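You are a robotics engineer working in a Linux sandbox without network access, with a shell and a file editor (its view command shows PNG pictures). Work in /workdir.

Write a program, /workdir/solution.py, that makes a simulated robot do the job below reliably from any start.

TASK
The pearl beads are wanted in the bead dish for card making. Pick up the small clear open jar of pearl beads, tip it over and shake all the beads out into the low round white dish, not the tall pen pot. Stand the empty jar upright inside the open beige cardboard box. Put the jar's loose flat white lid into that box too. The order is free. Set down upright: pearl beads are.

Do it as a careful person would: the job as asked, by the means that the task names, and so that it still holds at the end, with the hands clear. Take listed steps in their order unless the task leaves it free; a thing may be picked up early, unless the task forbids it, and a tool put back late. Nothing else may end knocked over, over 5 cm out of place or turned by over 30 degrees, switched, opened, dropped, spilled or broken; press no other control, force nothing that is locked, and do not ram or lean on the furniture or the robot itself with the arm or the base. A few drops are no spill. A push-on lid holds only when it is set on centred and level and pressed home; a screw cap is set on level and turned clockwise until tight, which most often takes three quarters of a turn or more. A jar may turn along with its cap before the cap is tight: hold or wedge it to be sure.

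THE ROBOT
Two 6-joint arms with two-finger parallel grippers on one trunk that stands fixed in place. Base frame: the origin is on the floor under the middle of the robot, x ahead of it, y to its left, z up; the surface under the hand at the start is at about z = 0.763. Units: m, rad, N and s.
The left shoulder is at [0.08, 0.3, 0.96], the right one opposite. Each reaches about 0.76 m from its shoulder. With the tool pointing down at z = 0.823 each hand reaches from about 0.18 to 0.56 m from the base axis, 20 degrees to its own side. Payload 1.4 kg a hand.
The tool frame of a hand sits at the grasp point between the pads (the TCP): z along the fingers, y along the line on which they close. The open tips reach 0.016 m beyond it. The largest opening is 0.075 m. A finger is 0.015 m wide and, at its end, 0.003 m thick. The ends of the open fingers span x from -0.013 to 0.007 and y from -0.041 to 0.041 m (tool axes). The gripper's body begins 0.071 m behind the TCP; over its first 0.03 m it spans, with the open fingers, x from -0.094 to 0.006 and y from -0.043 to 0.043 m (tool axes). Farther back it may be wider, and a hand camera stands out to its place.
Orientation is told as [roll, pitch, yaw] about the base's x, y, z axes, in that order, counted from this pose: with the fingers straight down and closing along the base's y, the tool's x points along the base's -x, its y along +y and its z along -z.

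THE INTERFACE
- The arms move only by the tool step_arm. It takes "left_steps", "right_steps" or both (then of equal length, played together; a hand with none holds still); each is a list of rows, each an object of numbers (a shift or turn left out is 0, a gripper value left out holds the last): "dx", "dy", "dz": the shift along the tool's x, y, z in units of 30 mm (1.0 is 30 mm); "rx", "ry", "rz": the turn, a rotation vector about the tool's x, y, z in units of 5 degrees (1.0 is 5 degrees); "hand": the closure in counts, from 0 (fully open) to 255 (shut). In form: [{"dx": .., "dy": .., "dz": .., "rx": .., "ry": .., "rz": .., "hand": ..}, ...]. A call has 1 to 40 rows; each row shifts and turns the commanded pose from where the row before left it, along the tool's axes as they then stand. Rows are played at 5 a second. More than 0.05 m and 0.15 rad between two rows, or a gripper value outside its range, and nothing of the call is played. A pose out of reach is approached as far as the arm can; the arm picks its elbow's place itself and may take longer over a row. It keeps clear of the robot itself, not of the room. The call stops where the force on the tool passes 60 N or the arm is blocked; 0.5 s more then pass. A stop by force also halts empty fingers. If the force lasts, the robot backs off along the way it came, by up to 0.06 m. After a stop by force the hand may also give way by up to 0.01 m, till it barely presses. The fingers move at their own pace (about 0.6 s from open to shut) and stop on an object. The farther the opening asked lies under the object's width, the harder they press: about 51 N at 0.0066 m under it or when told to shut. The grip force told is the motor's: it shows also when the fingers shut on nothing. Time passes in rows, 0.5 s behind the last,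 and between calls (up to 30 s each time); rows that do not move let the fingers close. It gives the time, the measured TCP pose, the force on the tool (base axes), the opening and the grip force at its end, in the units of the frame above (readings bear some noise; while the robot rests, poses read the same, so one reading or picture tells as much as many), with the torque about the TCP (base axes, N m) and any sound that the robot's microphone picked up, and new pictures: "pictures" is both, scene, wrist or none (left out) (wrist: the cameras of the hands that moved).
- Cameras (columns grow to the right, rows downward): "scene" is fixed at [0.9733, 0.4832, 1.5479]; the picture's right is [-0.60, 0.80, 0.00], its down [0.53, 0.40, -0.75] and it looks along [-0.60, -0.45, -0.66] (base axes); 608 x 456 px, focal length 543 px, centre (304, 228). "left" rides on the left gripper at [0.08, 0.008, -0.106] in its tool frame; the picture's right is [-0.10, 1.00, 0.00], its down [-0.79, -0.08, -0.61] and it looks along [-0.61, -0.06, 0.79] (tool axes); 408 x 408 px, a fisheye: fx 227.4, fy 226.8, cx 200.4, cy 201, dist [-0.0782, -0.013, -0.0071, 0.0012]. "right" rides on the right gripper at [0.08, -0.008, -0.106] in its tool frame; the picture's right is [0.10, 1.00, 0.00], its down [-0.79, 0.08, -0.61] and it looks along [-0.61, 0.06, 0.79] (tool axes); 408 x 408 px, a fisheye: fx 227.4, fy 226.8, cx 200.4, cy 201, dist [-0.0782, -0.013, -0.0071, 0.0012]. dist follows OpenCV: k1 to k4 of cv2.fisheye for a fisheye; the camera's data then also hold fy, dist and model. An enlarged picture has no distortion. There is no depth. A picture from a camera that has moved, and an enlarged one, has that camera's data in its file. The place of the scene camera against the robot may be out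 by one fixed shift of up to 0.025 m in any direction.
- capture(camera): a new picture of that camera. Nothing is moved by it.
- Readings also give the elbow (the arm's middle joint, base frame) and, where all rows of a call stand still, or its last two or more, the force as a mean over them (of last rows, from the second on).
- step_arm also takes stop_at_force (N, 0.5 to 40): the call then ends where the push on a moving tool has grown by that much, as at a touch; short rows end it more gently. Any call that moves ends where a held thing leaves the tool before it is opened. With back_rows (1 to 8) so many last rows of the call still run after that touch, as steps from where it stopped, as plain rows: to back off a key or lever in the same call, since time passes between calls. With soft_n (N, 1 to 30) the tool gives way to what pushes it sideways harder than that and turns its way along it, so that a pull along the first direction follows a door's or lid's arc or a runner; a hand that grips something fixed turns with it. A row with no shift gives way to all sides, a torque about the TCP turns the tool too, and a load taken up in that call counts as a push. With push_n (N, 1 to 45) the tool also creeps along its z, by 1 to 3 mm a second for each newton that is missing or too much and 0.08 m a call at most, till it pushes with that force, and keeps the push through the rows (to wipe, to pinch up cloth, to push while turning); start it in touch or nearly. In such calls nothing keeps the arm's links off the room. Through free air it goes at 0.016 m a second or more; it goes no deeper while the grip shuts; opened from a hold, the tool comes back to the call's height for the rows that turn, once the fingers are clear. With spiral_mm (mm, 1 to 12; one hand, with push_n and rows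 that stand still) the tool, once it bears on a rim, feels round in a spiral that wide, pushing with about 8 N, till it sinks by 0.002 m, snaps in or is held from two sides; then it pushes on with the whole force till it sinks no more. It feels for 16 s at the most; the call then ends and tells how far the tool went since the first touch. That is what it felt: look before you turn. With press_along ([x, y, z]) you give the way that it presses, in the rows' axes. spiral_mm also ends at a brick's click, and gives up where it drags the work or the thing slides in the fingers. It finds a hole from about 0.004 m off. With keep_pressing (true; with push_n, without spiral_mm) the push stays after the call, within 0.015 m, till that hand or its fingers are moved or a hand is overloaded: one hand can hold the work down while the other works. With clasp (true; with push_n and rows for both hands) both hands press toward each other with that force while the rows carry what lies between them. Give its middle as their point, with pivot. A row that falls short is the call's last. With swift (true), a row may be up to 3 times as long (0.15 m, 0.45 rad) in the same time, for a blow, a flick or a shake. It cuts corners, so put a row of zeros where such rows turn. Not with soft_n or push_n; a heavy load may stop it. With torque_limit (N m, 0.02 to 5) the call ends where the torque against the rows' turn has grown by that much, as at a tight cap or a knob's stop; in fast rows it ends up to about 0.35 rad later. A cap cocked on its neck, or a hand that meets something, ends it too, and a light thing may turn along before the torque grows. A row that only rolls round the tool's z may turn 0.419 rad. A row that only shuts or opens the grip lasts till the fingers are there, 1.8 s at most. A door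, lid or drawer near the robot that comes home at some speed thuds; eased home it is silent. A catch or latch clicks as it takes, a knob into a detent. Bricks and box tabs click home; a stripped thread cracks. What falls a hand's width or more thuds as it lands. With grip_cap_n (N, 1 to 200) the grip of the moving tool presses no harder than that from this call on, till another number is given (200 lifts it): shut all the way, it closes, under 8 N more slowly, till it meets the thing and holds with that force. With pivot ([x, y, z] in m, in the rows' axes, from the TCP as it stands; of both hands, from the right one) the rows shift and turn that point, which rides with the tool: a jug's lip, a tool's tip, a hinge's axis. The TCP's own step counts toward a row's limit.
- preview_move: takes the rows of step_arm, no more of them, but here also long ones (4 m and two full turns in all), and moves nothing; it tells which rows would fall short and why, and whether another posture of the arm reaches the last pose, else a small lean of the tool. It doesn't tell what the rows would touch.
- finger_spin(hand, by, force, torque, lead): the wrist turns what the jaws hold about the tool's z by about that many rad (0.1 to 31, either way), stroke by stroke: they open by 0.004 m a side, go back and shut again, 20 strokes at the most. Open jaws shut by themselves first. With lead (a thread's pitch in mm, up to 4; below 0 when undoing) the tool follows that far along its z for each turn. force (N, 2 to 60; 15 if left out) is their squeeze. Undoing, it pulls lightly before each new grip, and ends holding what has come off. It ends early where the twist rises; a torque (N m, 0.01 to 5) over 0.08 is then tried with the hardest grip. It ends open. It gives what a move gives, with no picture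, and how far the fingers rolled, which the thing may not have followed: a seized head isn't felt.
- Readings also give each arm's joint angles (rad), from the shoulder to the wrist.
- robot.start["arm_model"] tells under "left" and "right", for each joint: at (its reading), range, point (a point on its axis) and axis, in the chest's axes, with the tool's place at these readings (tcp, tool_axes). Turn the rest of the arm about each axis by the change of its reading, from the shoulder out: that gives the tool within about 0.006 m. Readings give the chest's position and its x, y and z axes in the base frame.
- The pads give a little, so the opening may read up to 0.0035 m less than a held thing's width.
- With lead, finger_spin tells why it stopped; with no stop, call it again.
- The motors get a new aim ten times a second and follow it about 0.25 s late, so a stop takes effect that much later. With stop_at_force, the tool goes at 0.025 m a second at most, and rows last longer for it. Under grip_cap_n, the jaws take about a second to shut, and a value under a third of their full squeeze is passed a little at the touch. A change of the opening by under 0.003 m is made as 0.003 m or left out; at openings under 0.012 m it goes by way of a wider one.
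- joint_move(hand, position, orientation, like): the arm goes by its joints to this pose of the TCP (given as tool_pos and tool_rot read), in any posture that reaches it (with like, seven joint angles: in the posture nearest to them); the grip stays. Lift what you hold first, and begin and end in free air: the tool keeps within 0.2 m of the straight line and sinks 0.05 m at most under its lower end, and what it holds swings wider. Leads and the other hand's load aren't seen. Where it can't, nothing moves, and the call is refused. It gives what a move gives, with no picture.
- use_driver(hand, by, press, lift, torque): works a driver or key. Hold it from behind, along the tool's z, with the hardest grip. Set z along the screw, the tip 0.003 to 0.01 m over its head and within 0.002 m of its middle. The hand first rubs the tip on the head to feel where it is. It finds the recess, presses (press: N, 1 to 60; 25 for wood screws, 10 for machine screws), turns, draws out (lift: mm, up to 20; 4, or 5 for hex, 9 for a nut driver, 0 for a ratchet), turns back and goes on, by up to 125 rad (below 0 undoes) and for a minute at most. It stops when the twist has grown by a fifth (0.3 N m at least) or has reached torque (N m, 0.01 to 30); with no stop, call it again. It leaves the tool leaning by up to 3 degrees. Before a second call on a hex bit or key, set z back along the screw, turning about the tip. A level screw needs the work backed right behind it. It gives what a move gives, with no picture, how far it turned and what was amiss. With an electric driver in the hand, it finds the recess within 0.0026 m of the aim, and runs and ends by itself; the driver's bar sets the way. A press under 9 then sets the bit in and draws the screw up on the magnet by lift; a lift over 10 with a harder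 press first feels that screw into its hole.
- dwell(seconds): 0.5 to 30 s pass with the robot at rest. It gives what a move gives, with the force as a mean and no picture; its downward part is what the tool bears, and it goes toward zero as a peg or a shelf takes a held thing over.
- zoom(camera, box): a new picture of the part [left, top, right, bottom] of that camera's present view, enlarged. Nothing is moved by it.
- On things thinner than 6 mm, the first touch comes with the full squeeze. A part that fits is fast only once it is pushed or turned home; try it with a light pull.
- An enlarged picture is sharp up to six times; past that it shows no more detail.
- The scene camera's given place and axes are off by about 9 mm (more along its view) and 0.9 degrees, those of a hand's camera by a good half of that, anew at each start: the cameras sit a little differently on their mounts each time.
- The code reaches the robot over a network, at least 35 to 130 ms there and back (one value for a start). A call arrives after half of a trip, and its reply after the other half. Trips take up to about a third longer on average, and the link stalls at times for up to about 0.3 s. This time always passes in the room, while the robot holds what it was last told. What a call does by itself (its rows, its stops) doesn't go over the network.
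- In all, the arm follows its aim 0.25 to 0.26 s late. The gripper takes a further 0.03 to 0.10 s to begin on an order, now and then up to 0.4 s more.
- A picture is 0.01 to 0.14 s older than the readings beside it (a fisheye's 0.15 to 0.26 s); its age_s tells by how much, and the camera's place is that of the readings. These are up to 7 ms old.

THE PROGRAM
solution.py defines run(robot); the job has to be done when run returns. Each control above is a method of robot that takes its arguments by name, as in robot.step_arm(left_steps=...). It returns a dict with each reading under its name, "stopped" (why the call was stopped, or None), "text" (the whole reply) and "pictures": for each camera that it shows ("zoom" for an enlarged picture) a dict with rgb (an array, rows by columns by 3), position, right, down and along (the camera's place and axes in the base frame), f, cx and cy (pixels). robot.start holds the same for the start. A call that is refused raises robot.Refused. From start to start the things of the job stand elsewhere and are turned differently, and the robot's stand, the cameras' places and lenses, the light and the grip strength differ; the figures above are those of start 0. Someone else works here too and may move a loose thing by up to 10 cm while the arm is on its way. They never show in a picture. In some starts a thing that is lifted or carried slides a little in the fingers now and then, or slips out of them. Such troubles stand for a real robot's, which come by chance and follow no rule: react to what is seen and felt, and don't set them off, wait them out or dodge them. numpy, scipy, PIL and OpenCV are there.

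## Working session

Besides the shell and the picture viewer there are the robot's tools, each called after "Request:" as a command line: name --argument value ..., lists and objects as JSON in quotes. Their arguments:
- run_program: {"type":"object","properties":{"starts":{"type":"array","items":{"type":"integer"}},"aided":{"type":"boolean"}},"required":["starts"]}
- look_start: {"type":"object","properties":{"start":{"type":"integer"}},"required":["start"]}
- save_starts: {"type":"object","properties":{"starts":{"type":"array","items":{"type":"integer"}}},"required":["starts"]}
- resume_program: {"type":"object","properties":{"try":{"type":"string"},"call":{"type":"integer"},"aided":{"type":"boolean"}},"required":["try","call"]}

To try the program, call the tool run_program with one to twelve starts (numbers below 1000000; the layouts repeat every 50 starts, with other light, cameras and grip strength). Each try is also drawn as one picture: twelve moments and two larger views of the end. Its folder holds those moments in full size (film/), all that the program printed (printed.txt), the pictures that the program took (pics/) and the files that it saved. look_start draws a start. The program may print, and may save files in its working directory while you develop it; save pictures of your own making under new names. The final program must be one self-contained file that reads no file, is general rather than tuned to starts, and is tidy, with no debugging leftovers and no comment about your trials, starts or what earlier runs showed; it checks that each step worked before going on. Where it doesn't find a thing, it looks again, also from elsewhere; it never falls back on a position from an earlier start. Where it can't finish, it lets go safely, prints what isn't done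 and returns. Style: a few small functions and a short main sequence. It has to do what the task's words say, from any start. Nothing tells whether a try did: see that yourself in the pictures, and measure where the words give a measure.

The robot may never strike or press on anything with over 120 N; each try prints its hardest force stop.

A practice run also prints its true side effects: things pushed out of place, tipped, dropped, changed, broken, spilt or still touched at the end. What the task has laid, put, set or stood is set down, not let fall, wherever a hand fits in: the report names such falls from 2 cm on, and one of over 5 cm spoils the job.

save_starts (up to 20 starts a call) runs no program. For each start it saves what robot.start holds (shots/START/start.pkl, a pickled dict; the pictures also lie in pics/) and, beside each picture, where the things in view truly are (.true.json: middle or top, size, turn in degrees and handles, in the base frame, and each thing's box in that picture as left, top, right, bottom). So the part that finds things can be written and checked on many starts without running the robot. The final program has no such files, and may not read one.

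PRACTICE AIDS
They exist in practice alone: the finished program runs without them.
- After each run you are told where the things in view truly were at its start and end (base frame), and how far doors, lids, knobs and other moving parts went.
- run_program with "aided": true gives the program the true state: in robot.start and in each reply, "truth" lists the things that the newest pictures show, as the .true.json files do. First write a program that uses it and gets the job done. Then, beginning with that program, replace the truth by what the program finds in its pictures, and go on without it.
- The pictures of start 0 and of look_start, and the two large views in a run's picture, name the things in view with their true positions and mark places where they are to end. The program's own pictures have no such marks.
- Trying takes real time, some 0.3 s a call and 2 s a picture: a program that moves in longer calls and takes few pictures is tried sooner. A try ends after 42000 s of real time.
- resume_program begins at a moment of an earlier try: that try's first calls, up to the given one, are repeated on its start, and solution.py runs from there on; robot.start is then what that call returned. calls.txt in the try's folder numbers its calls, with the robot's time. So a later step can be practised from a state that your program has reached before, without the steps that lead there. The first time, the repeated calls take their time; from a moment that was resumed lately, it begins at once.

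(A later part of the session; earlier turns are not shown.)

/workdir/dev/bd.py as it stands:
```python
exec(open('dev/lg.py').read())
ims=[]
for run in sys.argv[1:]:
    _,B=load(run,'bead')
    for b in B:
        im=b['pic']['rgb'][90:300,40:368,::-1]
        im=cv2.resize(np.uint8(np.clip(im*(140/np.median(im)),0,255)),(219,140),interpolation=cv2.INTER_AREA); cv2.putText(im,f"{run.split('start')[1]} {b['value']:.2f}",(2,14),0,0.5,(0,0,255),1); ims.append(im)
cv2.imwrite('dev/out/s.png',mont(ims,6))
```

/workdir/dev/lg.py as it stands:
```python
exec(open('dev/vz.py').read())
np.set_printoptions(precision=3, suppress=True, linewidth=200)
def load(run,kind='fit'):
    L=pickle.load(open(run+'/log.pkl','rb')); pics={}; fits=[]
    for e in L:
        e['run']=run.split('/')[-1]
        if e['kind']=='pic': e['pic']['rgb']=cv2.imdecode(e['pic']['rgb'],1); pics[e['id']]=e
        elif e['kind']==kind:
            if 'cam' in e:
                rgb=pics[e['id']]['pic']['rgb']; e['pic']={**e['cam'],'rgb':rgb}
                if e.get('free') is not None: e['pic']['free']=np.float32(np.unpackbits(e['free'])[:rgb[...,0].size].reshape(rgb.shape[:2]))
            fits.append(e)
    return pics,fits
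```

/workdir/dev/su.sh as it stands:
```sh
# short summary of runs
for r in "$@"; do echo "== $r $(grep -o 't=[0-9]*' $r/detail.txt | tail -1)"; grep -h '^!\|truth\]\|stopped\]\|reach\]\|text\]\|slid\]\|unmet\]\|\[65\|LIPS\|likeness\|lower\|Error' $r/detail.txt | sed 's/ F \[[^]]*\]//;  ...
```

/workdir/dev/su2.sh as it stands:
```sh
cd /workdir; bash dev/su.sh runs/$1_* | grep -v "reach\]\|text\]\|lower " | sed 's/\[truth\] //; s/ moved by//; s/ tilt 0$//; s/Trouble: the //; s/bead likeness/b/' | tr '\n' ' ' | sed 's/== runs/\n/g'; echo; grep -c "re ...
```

Request:
run_program --starts '[220,223,224,225,226,227,228,229,230,231,232,233]' --aided true

```text
start 220: the program ran to its end; ended at 259 s after 165 calls; force stops 0; side effects: none; picture: runs/030_start220/film.png
truly, at the start (base frame, m): pearl beads jar middle [0.551, 0.049, 0.796], turned -111.0 degrees; bead dish middle [0.307, 0.203, 0.786], turned -68.0 degrees; card box top [0.415, -0.198, 0.765], turned 168.0 degrees; jar lid middle [0.41, 0.084, 0.769], turned -89.0 degrees; card box middle [0.415, -0.198, 0.793], turned 168.0 degrees; cover of the winter card middle [0.694, 0.27, 0.767], turned to -0.0 degrees (shut 0.0, open 170.0); paper sheet middle [0.621, 0.544, 0.765], its own corners [[0.598, 0.67, 0.763], [0.496, 0.574, 0.763], [0.645, 0.417, 0.766], [0.746, 0.513, 0.766]], 100% lying open; paper sheet middle [0.624, 0.548, 0.765], its own corners [[0.598, 0.674, 0.764], [0.499, 0.576, 0.764], [0.65, 0.422, 0.767], [0.75, 0.521, 0.767]], 100% lying open; craft mat middle [0.746, 0.291, 0.765], turned -89.0 degrees; gift tag middle [0.74, 0.426, 0.775], turned -75.0 degrees; press cover plate middle [0.763, -0.398, 0.806], turned to 0.0 degrees (shut 0.0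, open 108.0); gift tag middle [0.726, 0.114, 0.773], turned -123.0 degrees; press bed middle [0.766, -0.397, 0.798], slid to 0.0 (shut 0.0, open 0.25); gift tag middle [0.816, 0.358, 0.773], turned -69.0 degrees
truly, at the end (base frame, m): pearl beads jar middle [0.403, -0.254, 0.8], turned -65.0 degrees; bead dish middle [0.307, 0.203, 0.786], turned -68.0 degrees; card box top [0.416, -0.198, 0.765], turned 168.0 degrees; jar lid middle [0.435, -0.176, 0.773], turned -130.0 degrees; card box middle [0.416, -0.198, 0.793], turned 168.0 degrees
truly, parts that move: cover of the winter card turns from 0 (shut) to 170 (open) degrees: -0 at the start, -0 to -0 on the way, -0 at the end; press cover plate turns from 0 (shut) to 108 (open) degrees: 0 at the start, 0 to 0 on the way, 0 at the end; press bed slides from 0 (shut) to 250 (open) mm: 0 at the start, 0 to 0 on the way, 0 at the end

start 223: the program ran to its end; ended at 276 s after 182 calls; force stops 0; side effects: none; picture: runs/030_start223/film.png
truly, at the start (base frame, m): pearl beads jar middle [0.64, 0.075, 0.791], turned -44.0 degrees; bead dish middle [0.526, 0.316, 0.781], turned 66.0 degrees; card box top [0.594, -0.162, 0.76], turned 123.0 degrees; jar lid middle [0.509, 0.111, 0.764], turned -92.0 degrees; card box middle [0.594, -0.162, 0.788], turned 123.0 degrees; cover of the winter card middle [0.803, 0.281, 0.762], turned to -0.0 degrees (shut 0.0, open 170.0)
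truly, at the end (base frame, m): pearl beads jar middle [0.549, -0.182, 0.795], turned -92.0 degrees; bead dish middle [0.526, 0.316, 0.781], turned 66.0 degrees; card box top [0.594, -0.162, 0.76], turned 123.0 degrees; jar lid middle [0.61, -0.164, 0.768], turned -166.0 degrees; card box middle [0.594, -0.162, 0.788], turned 123.0 degrees
truly, parts that move: cover of the winter card turns from 0 (shut) to 170 (open) degrees: -0 at the start, -0 to -0 on the way, -0 at the end; press cover plate turns from 0 (shut) to 108 (open) degrees: 0 at the start, 0 to 0 on the way, 0 at the end; press bed slides from 0 (shut) to 250 (open) mm: 0 at the start, 0 to 0 on the way, 0 at the end; press crank turns from 0 (shut) to 1800 (open) degrees: 0 at the start, 0 to 0 on the way, 0 at the end; press roller turns from 0 (shut) to 360 (open) degrees: -0 at the start, -0 to -0 on the way, -0 at the end; floating hinge of the press cover slides from 0 (shut) to 1 (open) mm: -0.3 at the start, -0.3 to -0.3 on the way, -0.3 at the end
#132 Trouble: the jar is not where it was

start 224: the program ran to its end; ended at 251 s after 164 calls; force stops 0; side effects: none; picture: runs/030_start224/film.png
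truly, at the start (base frame, m): pearl beads jar middle [0.454, -0.005, 0.787], turned -36.0 degrees; bead dish middle [0.531, 0.373, 0.777], turned -25.0 degrees; card box top [0.661, -0.126, 0.756], turned -99.0 degrees; jar lid middle [0.437, 0.122, 0.76], turned -85.0 degrees; card box middle [0.661, -0.126, 0.784], turned -99.0 degrees; cover of the winter card middle [0.707, 0.328, 0.758], turned to -0.0 degrees (shut 0.0, open 170.0); craft mat middle [0.757, 0.353, 0.756], turned -85.0 degrees; gift tag middle [0.75, 0.175, 0.764], turned -118.0 degrees; paper sheet middle [0.614, 0.596, 0.756], its own corners [[0.582, 0.72, 0.755], [0.487, 0.617, 0.755], [0.647, 0.472, 0.758], [0.741, 0.575, 0.758]], 100% lying open; paper sheet middle [0.617, 0.601, 0.756], its own corners [[0.581, 0.724, 0.755], [0.489, 0.619, 0.755], [0.652, 0.477, 0.758], [0.744, 0.582, 0.758]], 100% lying open; gift tag middle [0.741, 0.488, 0.767], turned -71.0 degrees; press cover plate middle [0.824, -0.333, 0.797], turned to 0.0 degrees (shut 0.0, open 108.0); press bed middle [0.827, -0.331, 0.789], slid to 0.0 (shut 0.0, open 0.25)
truly, at the end (base frame, m): pearl beads jar middle [0.696, -0.139, 0.791], turned -36.0 degrees; bead dish middle [0.531, 0.372, 0.777], turned -25.0 degrees; card box top [0.661, -0.127, 0.756], turned -100.0 degrees; jar lid middle [0.635, -0.114, 0.764], turned -141.0 degrees; card box middle [0.661, -0.127, 0.784], turned -100.0 degrees
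truly, parts that move: cover of the winter card turns from 0 (shut) to 170 (open) degrees: -0 at the start, -0 to -0 on the way, -0 at the end; press cover plate turns from 0 (shut) to 108 (open) degrees: 0 at the start, 0 to 0 on the way, 0 at the end; press bed slides from 0 (shut) to 250 (open) mm: 0 at the start, 0 to 0 on the way, 0 at the end; press crank turns from 0 (shut) to 1800 (open) degrees: 0 at the start, 0 to 0 on the way, 0 at the end; roller bearings slides from 0 (shut) to 3 (open) mm: -0 at the start, -0 to -0 on the way, -0 at the end; press roller turns from 0 (shut) to 360 (open) degrees: -0 at the start, -0 to -0 on the way, -0 at the end; floating hinge of the press cover slides from 0 (shut) to 1 (open) mm: -0.3 at the start, -0.3 to -0.3 on the way, -0.3 at the end

start 225: the program ran to its end; ended at 258 s after 168 calls; force stops 0; side effects: none; picture: runs/030_start225/film.png
truly, at the start (base frame, m): pearl beads jar middle [0.494, -0.081, 0.791], turned 69.0 degrees; bead dish middle [0.482, 0.193, 0.781], turned 78.0 degrees; card box top [0.6, -0.3, 0.76], turned -167.0 degrees; jar lid middle [0.507, 0.014, 0.764], turned -95.0 degrees; card box middle [0.6, -0.3, 0.788], turned -167.0 degrees; paper sheet middle [0.765, 0.449, 0.76], its own corners [[0.755, 0.577, 0.759], [0.644, 0.492, 0.759], [0.775, 0.32, 0.762], [0.886, 0.405, 0.762]], 100% lying open; paper sheet middle [0.769, 0.453, 0.76], its own corners [[0.756, 0.581, 0.759], [0.647, 0.494, 0.759], [0.781, 0.325, 0.762], [0.891, 0.412, 0.762]], 100% lying open
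truly, at the end (base frame, m): pearl beads jar middle [0.624, -0.246, 0.795], turned 69.0 degrees; bead dish middle [0.482, 0.193, 0.781], turned 78.0 degrees; card box top [0.6, -0.295, 0.76], turned -167.0 degrees; jar lid middle [0.594, -0.325, 0.768], turned -147.0 degrees; card box middle [0.6, -0.295, 0.788], turned -167.0 degrees
truly, parts that move: cover of the winter card turns from 0 (shut) to 170 (open) degrees: -0 at the start, -0 to -0 on the way, -0 at the end; press cover plate turns from 0 (shut) to 108 (open) degrees: 0 at the start, 0 to 0 on the way, 0 at the end; press bed slides from 0 (shut) to 250 (open) mm: 0 at the start, 0 to 0 on the way, 0 at the end; press crank turns from 0 (shut) to 1800 (open) degrees: 0 at the start, 0 to 0 on the way, 0 at the end; roller bearings slides from 0 (shut) to 3 (open) mm: -0 at the start, -0 to -0 on the way, -0 at the end; press roller turns from 0 (shut) to 360 (open) degrees: -0 at the start, -0 to -0 on the way, -0 at the end; floating hinge of the press cover slides from 0 (shut) to 1 (open) mm: -0.3 at the start, -0.3 to -0.3 on the way, -0.3 at the end

start 226: the program ran to its end; ended at 279 s after 179 calls; force stops 0; side effects: none; picture: runs/030_start226/film.png
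truly, at the start (base frame, m): pearl beads jar middle [0.568, 0.025, 0.782], turned 91.0 degrees; bead dish middle [0.564, 0.35, 0.772], turned -90.0 degrees; card box top [0.681, -0.157, 0.75], turned -59.0 degrees; jar lid middle [0.499, 0.102, 0.755], turned -94.0 degrees; card box middle [0.681, -0.157, 0.779], turned -59.0 degrees; cover of the winter card middle [0.799, 0.261, 0.753], turned to -0.0 degrees (shut 0.0, open 170.0); press cover plate middle [0.806, -0.41, 0.791], turned to 0.0 degrees (shut 0.0, open 108.0); press bed middle [0.809, -0.409, 0.784], slid to 0.0 (shut 0.0, open 0.25); paper sheet middle [0.752, 0.541, 0.751], its own corners [[0.74, 0.669, 0.749], [0.63, 0.582, 0.749], [0.764, 0.413, 0.752], [0.874, 0.499, 0.752]], 100% lying open
truly, at the end (base frame, m): pearl beads jar middle [0.633, -0.183, 0.786], turned 80.0 degrees; bead dish middle [0.564, 0.35, 0.772], turned -90.0 degrees; card box top [0.68, -0.158, 0.75], turned -59.0 degrees; jar lid middle [0.699, -0.17, 0.759], turned -120.0 degrees; card box middle [0.68, -0.158, 0.779], turned -59.0 degrees
truly, parts that move: cover of the winter card turns from 0 (shut) to 170 (open) degrees: -0 at the start, -0 to -0 on the way, -0 at the end; press cover plate turns from 0 (shut) to 108 (open) degrees: 0 at the start, 0 to 0 on the way, 0 at the end; press bed slides from 0 (shut) to 250 (open) mm: 0 at the start, 0 to 0 on the way, 0 at the end; press crank turns from 0 (shut) to 1800 (open) degrees: 0 at the start, 0 to 0 on the way, 0 at the end; press roller turns from 0 (shut) to 360 (open) degrees: -0 at the start, -0 to -0 on the way, -0 at the end; floating hinge of the press cover slides from 0 (shut) to 1 (open) mm: -0.3 at the start, -0.3 to -0.3 on the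 way, -0.3 at the end; roller bearings slides from 0 (shut) to 3 (open) mm: -0 at the start, -0 to -0 on the way, -0 at the end
#128 Trouble: the jar stands elsewhere

start 227: the program ran to its end; ended at 362 s after 224 calls; force stops 0; side effects: none; picture: runs/030_start227/film.png
truly, at the start (base frame, m): pearl beads jar middle [0.728, -0.089, 0.792], turned -33.0 degrees; bead dish middle [0.482, 0.228, 0.782], turned 21.0 degrees; card box top [0.529, -0.231, 0.76], turned 103.0 degrees; jar lid middle [0.5, 0.034, 0.765], turned -94.0 degrees; card box middle [0.529, -0.231, 0.789], turned 103.0 degrees; paper sheet middle [0.753, 0.472, 0.761], its own corners [[0.741, 0.6, 0.759], [0.631, 0.514, 0.759], [0.765, 0.344, 0.762], [0.875, 0.43, 0.762]], 100% lying open; paper sheet middle [0.756, 0.476, 0.761], its own corners [[0.742, 0.604, 0.76], [0.634, 0.515, 0.76], [0.771, 0.349, 0.763], [0.879, 0.437, 0.763]], 100% lying open; cover of the winter card middle [0.8, 0.193, 0.763], turned to -0.0 degrees (shut 0.0, open 170.0)
truly, at the end (base frame, m): pearl beads jar middle [0.483, -0.24, 0.796], turned -37.0 degrees; bead dish middle [0.482, 0.228, 0.782], turned 21.0 degrees; card box top [0.53, -0.231, 0.76], turned 103.0 degrees; jar lid middle [0.557, -0.229, 0.769], turned 165.0 degrees; card box middle [0.53, -0.231, 0.789], turned 103.0 degrees
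truly, parts that move: cover of the winter card turns from 0 (shut) to 170 (open) degrees: -0 at the start, -0 to -0 on the way, -0 at the end; press cover plate turns from 0 (shut) to 108 (open) degrees: 0 at the start, 0 to 0 on the way, 0 at the end; press bed slides from 0 (shut) to 250 (open) mm: 0 at the start, 0 to 0 on the way, 0 at the end; press crank turns from 0 (shut) to 1800 (open) degrees: 0 at the start, 0 to 0 on the way, 0 at the end
#14 Trouble: the lid stands elsewhere
#69 Trouble: no safe grip on the jar

start 228: the program ran to its end; ended at 203 s after 138 calls; force stops 0; side effects: none; picture: runs/030_start228/film.png
truly, at the start (base frame, m): pearl beads jar middle [0.568, 0.111, 0.8], turned -6.0 degrees; bead dish middle [0.543, 0.359, 0.79], turned -154.0 degrees; card box top [0.581, -0.115, 0.768], turned 150.0 degrees; jar lid middle [0.455, 0.119, 0.773], turned -89.0 degrees; card box middle [0.581, -0.115, 0.797], turned 150.0 degrees; cover of the winter card middle [0.74, 0.305, 0.77], turned to -0.0 degrees (shut 0.0, open 170.0); paper sheet middle [0.668, 0.579, 0.768], its own corners [[0.645, 0.705, 0.767], [0.543, 0.609, 0.767], [0.691, 0.452, 0.77], [0.793, 0.548, 0.77]], 100% lying open; paper sheet middle [0.671, 0.583, 0.769], its own corners [[0.645, 0.709, 0.767], [0.545, 0.611, 0.767], [0.696, 0.457, 0.77], [0.796, 0.555, 0.77]], 100% lying open; craft mat middle [0.792, 0.326, 0.768], turned -89.0 degrees; gift tag middle [0.771, 0.149, 0.776], turned -123.0 degrees; press cover plate middle [0.807, -0.363, 0.809], turned to 0.0 degrees (shut 0.0, open 108.0); press bed middle [0.809, -0.362, 0.801], slid to 0.0 (shut 0.0, open 0.25); gift tag middle [0.786, 0.461, 0.779], turned -75.0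 degrees
truly, at the end (base frame, m): pearl beads jar middle [0.58, -0.163, 0.804], turned -39.0 degrees; bead dish middle [0.543, 0.359, 0.79], turned -154.0 degrees; card box top [0.581, -0.115, 0.768], turned 150.0 degrees; jar lid middle [0.608, -0.093, 0.777], turned -150.0 degrees; card box middle [0.581, -0.115, 0.797], turned 150.0 degrees
truly, parts that move: cover of the winter card turns from 0 (shut) to 170 (open) degrees: -0 at the start, -0 to -0 on the way, -0 at the end; press cover plate turns from 0 (shut) to 108 (open) degrees: 0 at the start, 0 to 0 on the way, 0 at the end; press bed slides from 0 (shut) to 250 (open) mm: 0 at the start, 0 to 0 on the way, 0 at the end; press crank turns from 0 (shut) to 1800 (open) degrees: 0 at the start, 0 to 0 on the way, 0 at the end; press roller turns from 0 (shut) to 360 (open) degrees: -0 at the start, -0 to -0 on the way, -0 at the end; floating hinge of the press cover slides from 0 (shut) to 1 (open) mm: -0.3 at the start, -0.3 to -0.3 on the way, -0.3 at the end; roller bearings slides from 0 (shut) to 3 (open) mm: -0 at the start, -0 to -0 on the way, -0 at the end

start 229: the program ran to its end; ended at 247 s after 162 calls; force stops 0; side effects: none; picture: runs/030_start229/film.png
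truly, at the start (base frame, m): pearl beads jar middle [0.624, 0.174, 0.783], turned 80.0 degrees; bead dish middle [0.424, 0.276, 0.773], turned -61.0 degrees; card box top [0.55, -0.158, 0.752], turned 43.0 degrees; jar lid middle [0.472, 0.158, 0.756], turned -88.0 degrees; card box middle [0.55, -0.158, 0.78], turned 43.0 degrees; cover of the winter card middle [0.752, 0.351, 0.754], turned to -0.0 degrees (shut 0.0, open 170.0); gift tag middle [0.787, 0.195, 0.76], turned -121.0 degrees; craft mat middle [0.803, 0.373, 0.752], turned -88.0 degrees; paper sheet middle [0.673, 0.623, 0.752], its own corners [[0.647, 0.748, 0.75], [0.548, 0.65, 0.75], [0.699, 0.497, 0.753], [0.799, 0.595, 0.753]], 100% lying open; paper sheet middle [0.676, 0.627, 0.752], its own corners [[0.647, 0.752, 0.751], [0.55, 0.652, 0.751], [0.705, 0.502, 0.754], [0.802, 0.602, 0.754]], 100% lying open; press cover plate middle [0.835, -0.316, 0.793], turned to 0.0 degrees (shut 0.0, open 108.0)
truly, at the end (base frame, m): pearl beads jar middle [0.511, -0.121, 0.787], turned -25.0 degrees; bead dish middle [0.424, 0.276, 0.773], turned -61.0 degrees; card box top [0.55, -0.155, 0.752], turned 43.0 degrees; jar lid middle [0.582, -0.17, 0.76], turned -110.0 degrees; card box middle [0.55, -0.155, 0.78], turned 43.0 degrees
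truly, parts that move: cover of the winter card turns from 0 (shut) to 170 (open) degrees: -0 at the start, -0 to -0 on the way, -0 at the end; press cover plate turns from 0 (shut) to 108 (open) degrees: 0 at the start, 0 to 0 on the way, 0 at the end; press bed slides from 0 (shut) to 250 (open) mm: 0 at the start, 0 to 0 on the way, 0 at the end; press crank turns from 0 (shut) to 1800 (open) degrees: 0 at the start, 0 to 0 on the way, 0 at the end; roller bearings slides from 0 (shut) to 3 (open) mm: -0 at the start, -0 to -0 on the way, -0 at the end; press roller turns from 0 (shut) to 360 (open) degrees: -0 at the start, -0 to -0 on the way, -0 at the end

start 230: the program ran to its end; ended at 249 s after 172 calls; force stops 0; side effects: none; picture: runs/030_start230/film.png
truly, at the start (base frame, m): pearl beads jar middle [0.635, 0.069, 0.798], turned -54.0 degrees; bead dish middle [0.596, 0.189, 0.788], turned -101.0 degrees; card box top [0.6, -0.277, 0.766], turned -139.0 degrees; jar lid middle [0.498, 0.08, 0.771], turned -89.0 degrees; card box middle [0.6, -0.277, 0.795], turned -139.0 degrees; cover of the winter card middle [0.781, 0.266, 0.768], turned to -0.0 degrees (shut 0.0, open 170.0); paper sheet middle [0.708, 0.54, 0.766], its own corners [[0.685, 0.666, 0.765], [0.583, 0.57, 0.765], [0.732, 0.414, 0.768], [0.833, 0.51, 0.768]], 100% lying open; paper sheet middle [0.711, 0.545, 0.767], its own corners [[0.685, 0.67, 0.765], [0.586, 0.572, 0.765], [0.738, 0.419, 0.768], [0.837, 0.517, 0.768]], 100% lying open
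truly, at the end (base frame, m): pearl beads jar middle [0.566, -0.237, 0.802], turned -151.0 degrees; bead dish middle [0.596, 0.189, 0.788], turned -101.0 degrees; card box top [0.6, -0.277, 0.766], turned -139.0 degrees; jar lid middle [0.619, -0.302, 0.775], turned -107.0 degrees; card box middle [0.6, -0.277, 0.795], turned -139.0 degrees
truly, parts that move: cover of the winter card turns from 0 (shut) to 170 (open) degrees: -0 at the start, -0 to -0 on the way, -0 at the end; press cover plate turns from 0 (shut) to 108 (open) degrees: 0 at the start, 0 to 0 on the way, 0 at the end; press bed slides from 0 (shut) to 250 (open) mm: 0 at the start, 0 to 0 on the way, 0 at the end; press crank turns from 0 (shut) to 1800 (open) degrees: 0 at the start, 0 to 0 on the way, 0 at the end; press roller turns from 0 (shut) to 360 (open) degrees: -0 at the start, -0 to -0 on the way, -0 at the end; roller bearings slides from 0 (shut) to 3 (open) mm: -0 at the start, -0 to -0 on the way, -0 at the end

start 231: the program ran to its end; ended at 273 s after 181 calls; force stops 0; side effects: none; picture: runs/030_start231/film.png
truly, at the start (base frame, m): pearl beads jar middle [0.634, -0.04, 0.792], turned -164.0 degrees; bead dish middle [0.344, 0.202, 0.782], turned -47.0 degrees; card box top [0.466, -0.269, 0.761], turned -153.0 degrees; jar lid middle [0.437, 0.075, 0.765], turned -90.0 degrees; card box middle [0.466, -0.269, 0.789], turned -153.0 degrees; cover of the winter card middle [0.725, 0.254, 0.763], turned to -0.0 degrees (shut 0.0, open 170.0); paper sheet middle [0.659, 0.529, 0.761], its own corners [[0.639, 0.656, 0.76], [0.535, 0.562, 0.76], [0.68, 0.402, 0.763], [0.783, 0.496, 0.763]], 100% lying open; paper sheet middle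 [0.662, 0.534, 0.761], its own corners [[0.639, 0.66, 0.76], [0.537, 0.564, 0.76], [0.685, 0.407, 0.763], [0.787, 0.503, 0.763]], 100% lying open; press cover plate middle [0.778, -0.416, 0.802], turned to 0.0 degrees (shut 0.0, open 108.0); craft mat middle [0.778, 0.273, 0.761], turned -90.0 degrees; press bed middle [0.78, -0.415, 0.794], slid to 0.0 (shut 0.0, open 0.25); gift tag middle [0.774, 0.409, 0.772], turned -77.0 degrees; gift tag middle [0.753, 0.097, 0.769], turned -124.0 degrees
truly, at the end (base frame, m): pearl beads jar middle [0.44, -0.225, 0.796], turned 108.0 degrees; bead dish middle [0.344, 0.202, 0.782], turned -47.0 degrees; card box top [0.467, -0.269, 0.761], turned -153.0 degrees; jar lid middle [0.48, -0.295, 0.769], turned -124.0 degrees; card box middle [0.467, -0.269, 0.789], turned -153.0 degrees
truly, parts that move: cover of the winter card turns from 0 (shut) to 170 (open) degrees: -0 at the start, -0 to -0 on the way, -0 at the end; press cover plate turns from 0 (shut) to 108 (open) degrees: 0 at the start, 0 to 0 on the way, 0 at the end; press bed slides from 0 (shut) to 250 (open) mm: 0 at the start, 0 to 0 on the way, 0 at the end; press crank turns from 0 (shut) to 1800 (open) degrees: 0 at the start, 0 to 0 on the way, 0 at the end; press roller turns from 0 (shut) to 360 (open) degrees: -0 at the start, -0 to -0 on the way, -0 at the end
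#134 Trouble: the jar is not where it was

start 232: the program ran to its end; ended at 263 s after 175 calls; force stops 0; side effects: none; picture: runs/030_start232/film.png
truly, at the start (base frame, m): pearl beads jar middle [0.61, -0.029, 0.791], turned 56.0 degrees; bead dish middle [0.628, 0.2, 0.781], turned -120.0 degrees; card box top [0.708, -0.186, 0.76], turned 90.0 degrees; jar lid middle [0.513, 0.088, 0.764], turned -94.0 degrees; card box middle [0.708, -0.186, 0.788], turned 90.0 degrees; cover of the winter card middle [0.812, 0.247, 0.762], turned to -0.0 degrees (shut 0.0, open 170.0); press cover plate middle [0.82, -0.424, 0.801], turned to 0.0 degrees (shut 0.0, open 108.0)
truly, at the end (base frame, m): pearl beads jar middle [0.743, -0.171, 0.795], turned 11.0 degrees; bead dish middle [0.628, 0.2, 0.781], turned -120.0 degrees; card box top [0.719, -0.179, 0.76], turned 91.0 degrees; jar lid middle [0.666, -0.183, 0.768], turned -135.0 degrees; card box middle [0.719, -0.179, 0.788], turned 91.0 degrees
truly, parts that move: cover of the winter card turns from 0 (shut) to 170 (open) degrees: -0 at the start, -0 to -0 on the way, -0 at the end; press cover plate turns from 0 (shut) to 108 (open) degrees: 0 at the start, 0 to 0 on the way, 0 at the end; press bed slides from 0 (shut) to 250 (open) mm: 0 at the start, 0 to 0 on the way, 0 at the end; press crank turns from 0 (shut) to 1800 (open) degrees: 0 at the start, 0 to 0 on the way, 0 at the end; roller bearings slides from 0 (shut) to 3 (open) mm: -0 at the start, -0 to -0 on the way, -0 at the end; press roller turns from 0 (shut) to 360 (open) degrees: -0 at the start, -0 to -0 on the way, -0 at the end; floating hinge of the press cover slides from 0 (shut) to 1 (open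) mm: -0.3 at the start, -0.3 to -0.3 on the way, -0.3 at the end

start 233: the program ran to its end; ended at 262 s after 162 calls; force stops 0; side effects: none; picture: runs/030_start233/film.png
truly, at the start (base frame, m): pearl beads jar middle [0.676, -0.028, 0.801], turned -67.0 degrees; bead dish middle [0.362, 0.262, 0.791], turned 67.0 degrees; card box top [0.477, -0.236, 0.769], turned -41.0 degrees; jar lid middle [0.423, 0.073, 0.774], turned -92.0 degrees; card box middle [0.477, -0.236, 0.798], turned -41.0 degrees; cover of the winter card middle [0.715, 0.245, 0.771], turned to -0.0 degrees (shut 0.0, open 170.0); paper sheet middle [0.656, 0.522, 0.769], its own corners [[0.639, 0.649, 0.768], [0.533, 0.558, 0.768], [0.673, 0.395, 0.771], [0.779, 0.485, 0.771]], 100% lying open; paper sheet middle [0.659, 0.526, 0.77], its own corners [[0.639, 0.653, 0.768], [0.535, 0.56, 0.768], [0.679, 0.399, 0.771], [0.783, 0.493, 0.771]], 100% lying open; press cover plate middle [0.751, -0.425, 0.81], turned to 0.0 degrees (shut 0.0, open 108.0); press bed middle [0.754, -0.424, 0.802], slid to 0.0 (shut 0.0, open 0.25); craft mat middle [0.768, 0.263, 0.769], turned -92.0 degrees; gift tag middle [0.768, 0.399, 0.78], turned -78.0 degrees; gift tag middle [0.739, 0.088, 0.777], turned -125.0 degrees
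truly, at the end (base frame, m): pearl beads jar middle [0.442, -0.277, 0.805], turned -69.0 degrees; bead dish middle [0.362, 0.262, 0.791], turned 67.0 degrees; card box top [0.477, -0.235, 0.769], turned -41.0 degrees; jar lid middle [0.498, -0.216, 0.778], turned -161.0 degrees; card box middle [0.477, -0.235, 0.798], turned -41.0 degrees
truly, parts that move: cover of the winter card turns from 0 (shut) to 170 (open) degrees: -0 at the start, -0 to -0 on the way, -0 at the end; press cover plate turns from 0 (shut) to 108 (open) degrees: 0 at the start, 0 to 0 on the way, 0 at the end; press bed slides from 0 (shut) to 250 (open) mm: 0 at the start, 0 to 0 on the way, 0 at the end; press crank turns from 0 (shut) to 1800 (open) degrees: 0 at the start, 0 to 0 on the way, 0 at the end; press roller turns from 0 (shut) to 360 (open) degrees: -0 at the start, -0 to -0 on the way, -0 at the end; floating hinge of the press cover slides from 0 (shut) to 1 (open) mm: -0.3 at the start, -0.3 to -0.3 on the way, -0.3 at the end
```

```bash
cd /workdir && bash dev/su2.sh 030; python dev/bd.py runs/030_*
```

```text
/030_start220 t=250 #97 b 0.19 #103 b 0.18 #104 LIPS [(100,-18,-2,12),(116,-24,-10,20),(126,-23,-16,36)] #113 jar [4,-3,-4] #155 jar [-3,0,0] 
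/030_start223 t=268 #63 jar [-1,-3,1] #98 b 0.16 #104 b 0.15 #105 LIPS [(100,-20,1,20),(115,-18,1,28),(130,-13,3,49)] #116 jar [1,-3,-3] #131 jar [-71,-34,0] ! #132 jar is not where it was 
/030_start224 t=243 #100 b 0.84 #106 b 0.16 #107 LIPS [(101,-21,-1,22),(116,-21,-2,34),(126,-18,-2,47)] #116 jar [3,1,-3] #153 jar [-8,-2,0] #153 lid [0,-3,0] 
/030_start225 t=249 #45 lid [0,4,-2] #45 box [0,5,0] #69 jar [-2,-2,0] #104 b 0.73 #110 b 0.1 #111 LIPS [(100,-21,-2,12),(115,-16,0,20),(130,-12,-4,42)] #118 jar [2,1,-2] #147   => home_in box 0.2 d [18,0,6] off [65,-46,20] #157 jar [-2,2,0] 
/030_start226 t=270 #24 lid [2,3,1] tilt 1 #99 b 0.18 #105 b 0.17 #106 LIPS [(99,-24,-3,16),(114,-24,-3,31),(129,-18,-2,52)] #127 jar [9,50,0] ! #128 jar stands elsewhere #168 jar [-5,2,0] 
/030_start227 t=354 ! #14 lid stands elsewhere #53 lid [-3,-2,0] ! #69 Trouble: no safe grip on the jar #162 b 0.75 #168 b 0.15 #169 LIPS [(98,-20,2,13),(113,-21,4,17),(129,-19,7,39)] 
/030_start228 t=188 #107 b 1.02 #113 b 0.14 #114 LIPS [(101,-19,-1,20),(116,-21,0,32),(126,-19,-1,46)] 
/030_start229 t=237 #41 lid [0,2,-2] #101 b 1.13 #107 b 0.17 #108 LIPS [(102,-22,4,22),(117,-22,3,38),(127,-17,2,54)] #117 jar [2,1,-2] #152 jar [-3,-2,0] 
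/030_start230 t=240 #104 b 0.83 #110 b 0.17 #111 LIPS [(98,-20,2,18),(113,-18,1,34),(128,-13,1,55)] #120 jar [4,-1,-1] 
/030_start231 t=265 #102 b 0.69 #108 b 0.15 #109 LIPS [(101,-23,-4,6),(116,-25,0,11),(131,-24,6,30)] #116 jar [2,-2,-2] #130 jar [-51,-40,0] ! #134 jar is not where it was #170 jar [-1,-2,-2] 
/030_start232 t=254 #40 box [4,0,0] #42 lid [-9,-2,0] #42 box [-9,-1,0] #108 b 0.2 #114 b 0.19 #115 LIPS [(101,-22,3,26),(116,-21,6,44),(131,-17,11,54)] #161 lid [3,1,0] #162 jar [3,-5,-2] #163 jar [10,6,0] #163 lid [11,5,0] #163 box [12,8,0] 
/030_start233 t=253 #97 b 0.12 #103 b 0.11 #104 LIPS [(100,-18,4,10),(115,-22,6,17),(130,-21,10,37)] #114 jar [2,0,-2] #135 jar [2,-2,0] #152 jar [-4,1,0] 
runs/030_start225/detail.txt:2 l 3/4/0; j -21/-2/8; j 4/4/2; l -1/4/2; j 3/0/7; j 2/4/2; l 0/4/2; j 6/-1/5; j 10/4/4; l -3/4/3; j -8/0/3; j 3/4/3; l 4/4/3; j 1/-1/3; j 2/4/3; l 2/4/1; j 1/0/2; j -8/0/5; j 1/4/2; l 4/3/3; j 6/3/3; l -1/4/3; j 7/-1/4; j 3/4/1; l 2/4/0; j 7/-1/4; j 4/3/3; l -1/4/1; j -14/0/3; j 4/4/5; l 3/4/3; j -6/0/2; j 6/3/4; l 3/3/3; j -10/-1/5; j 2/3/3; 
```

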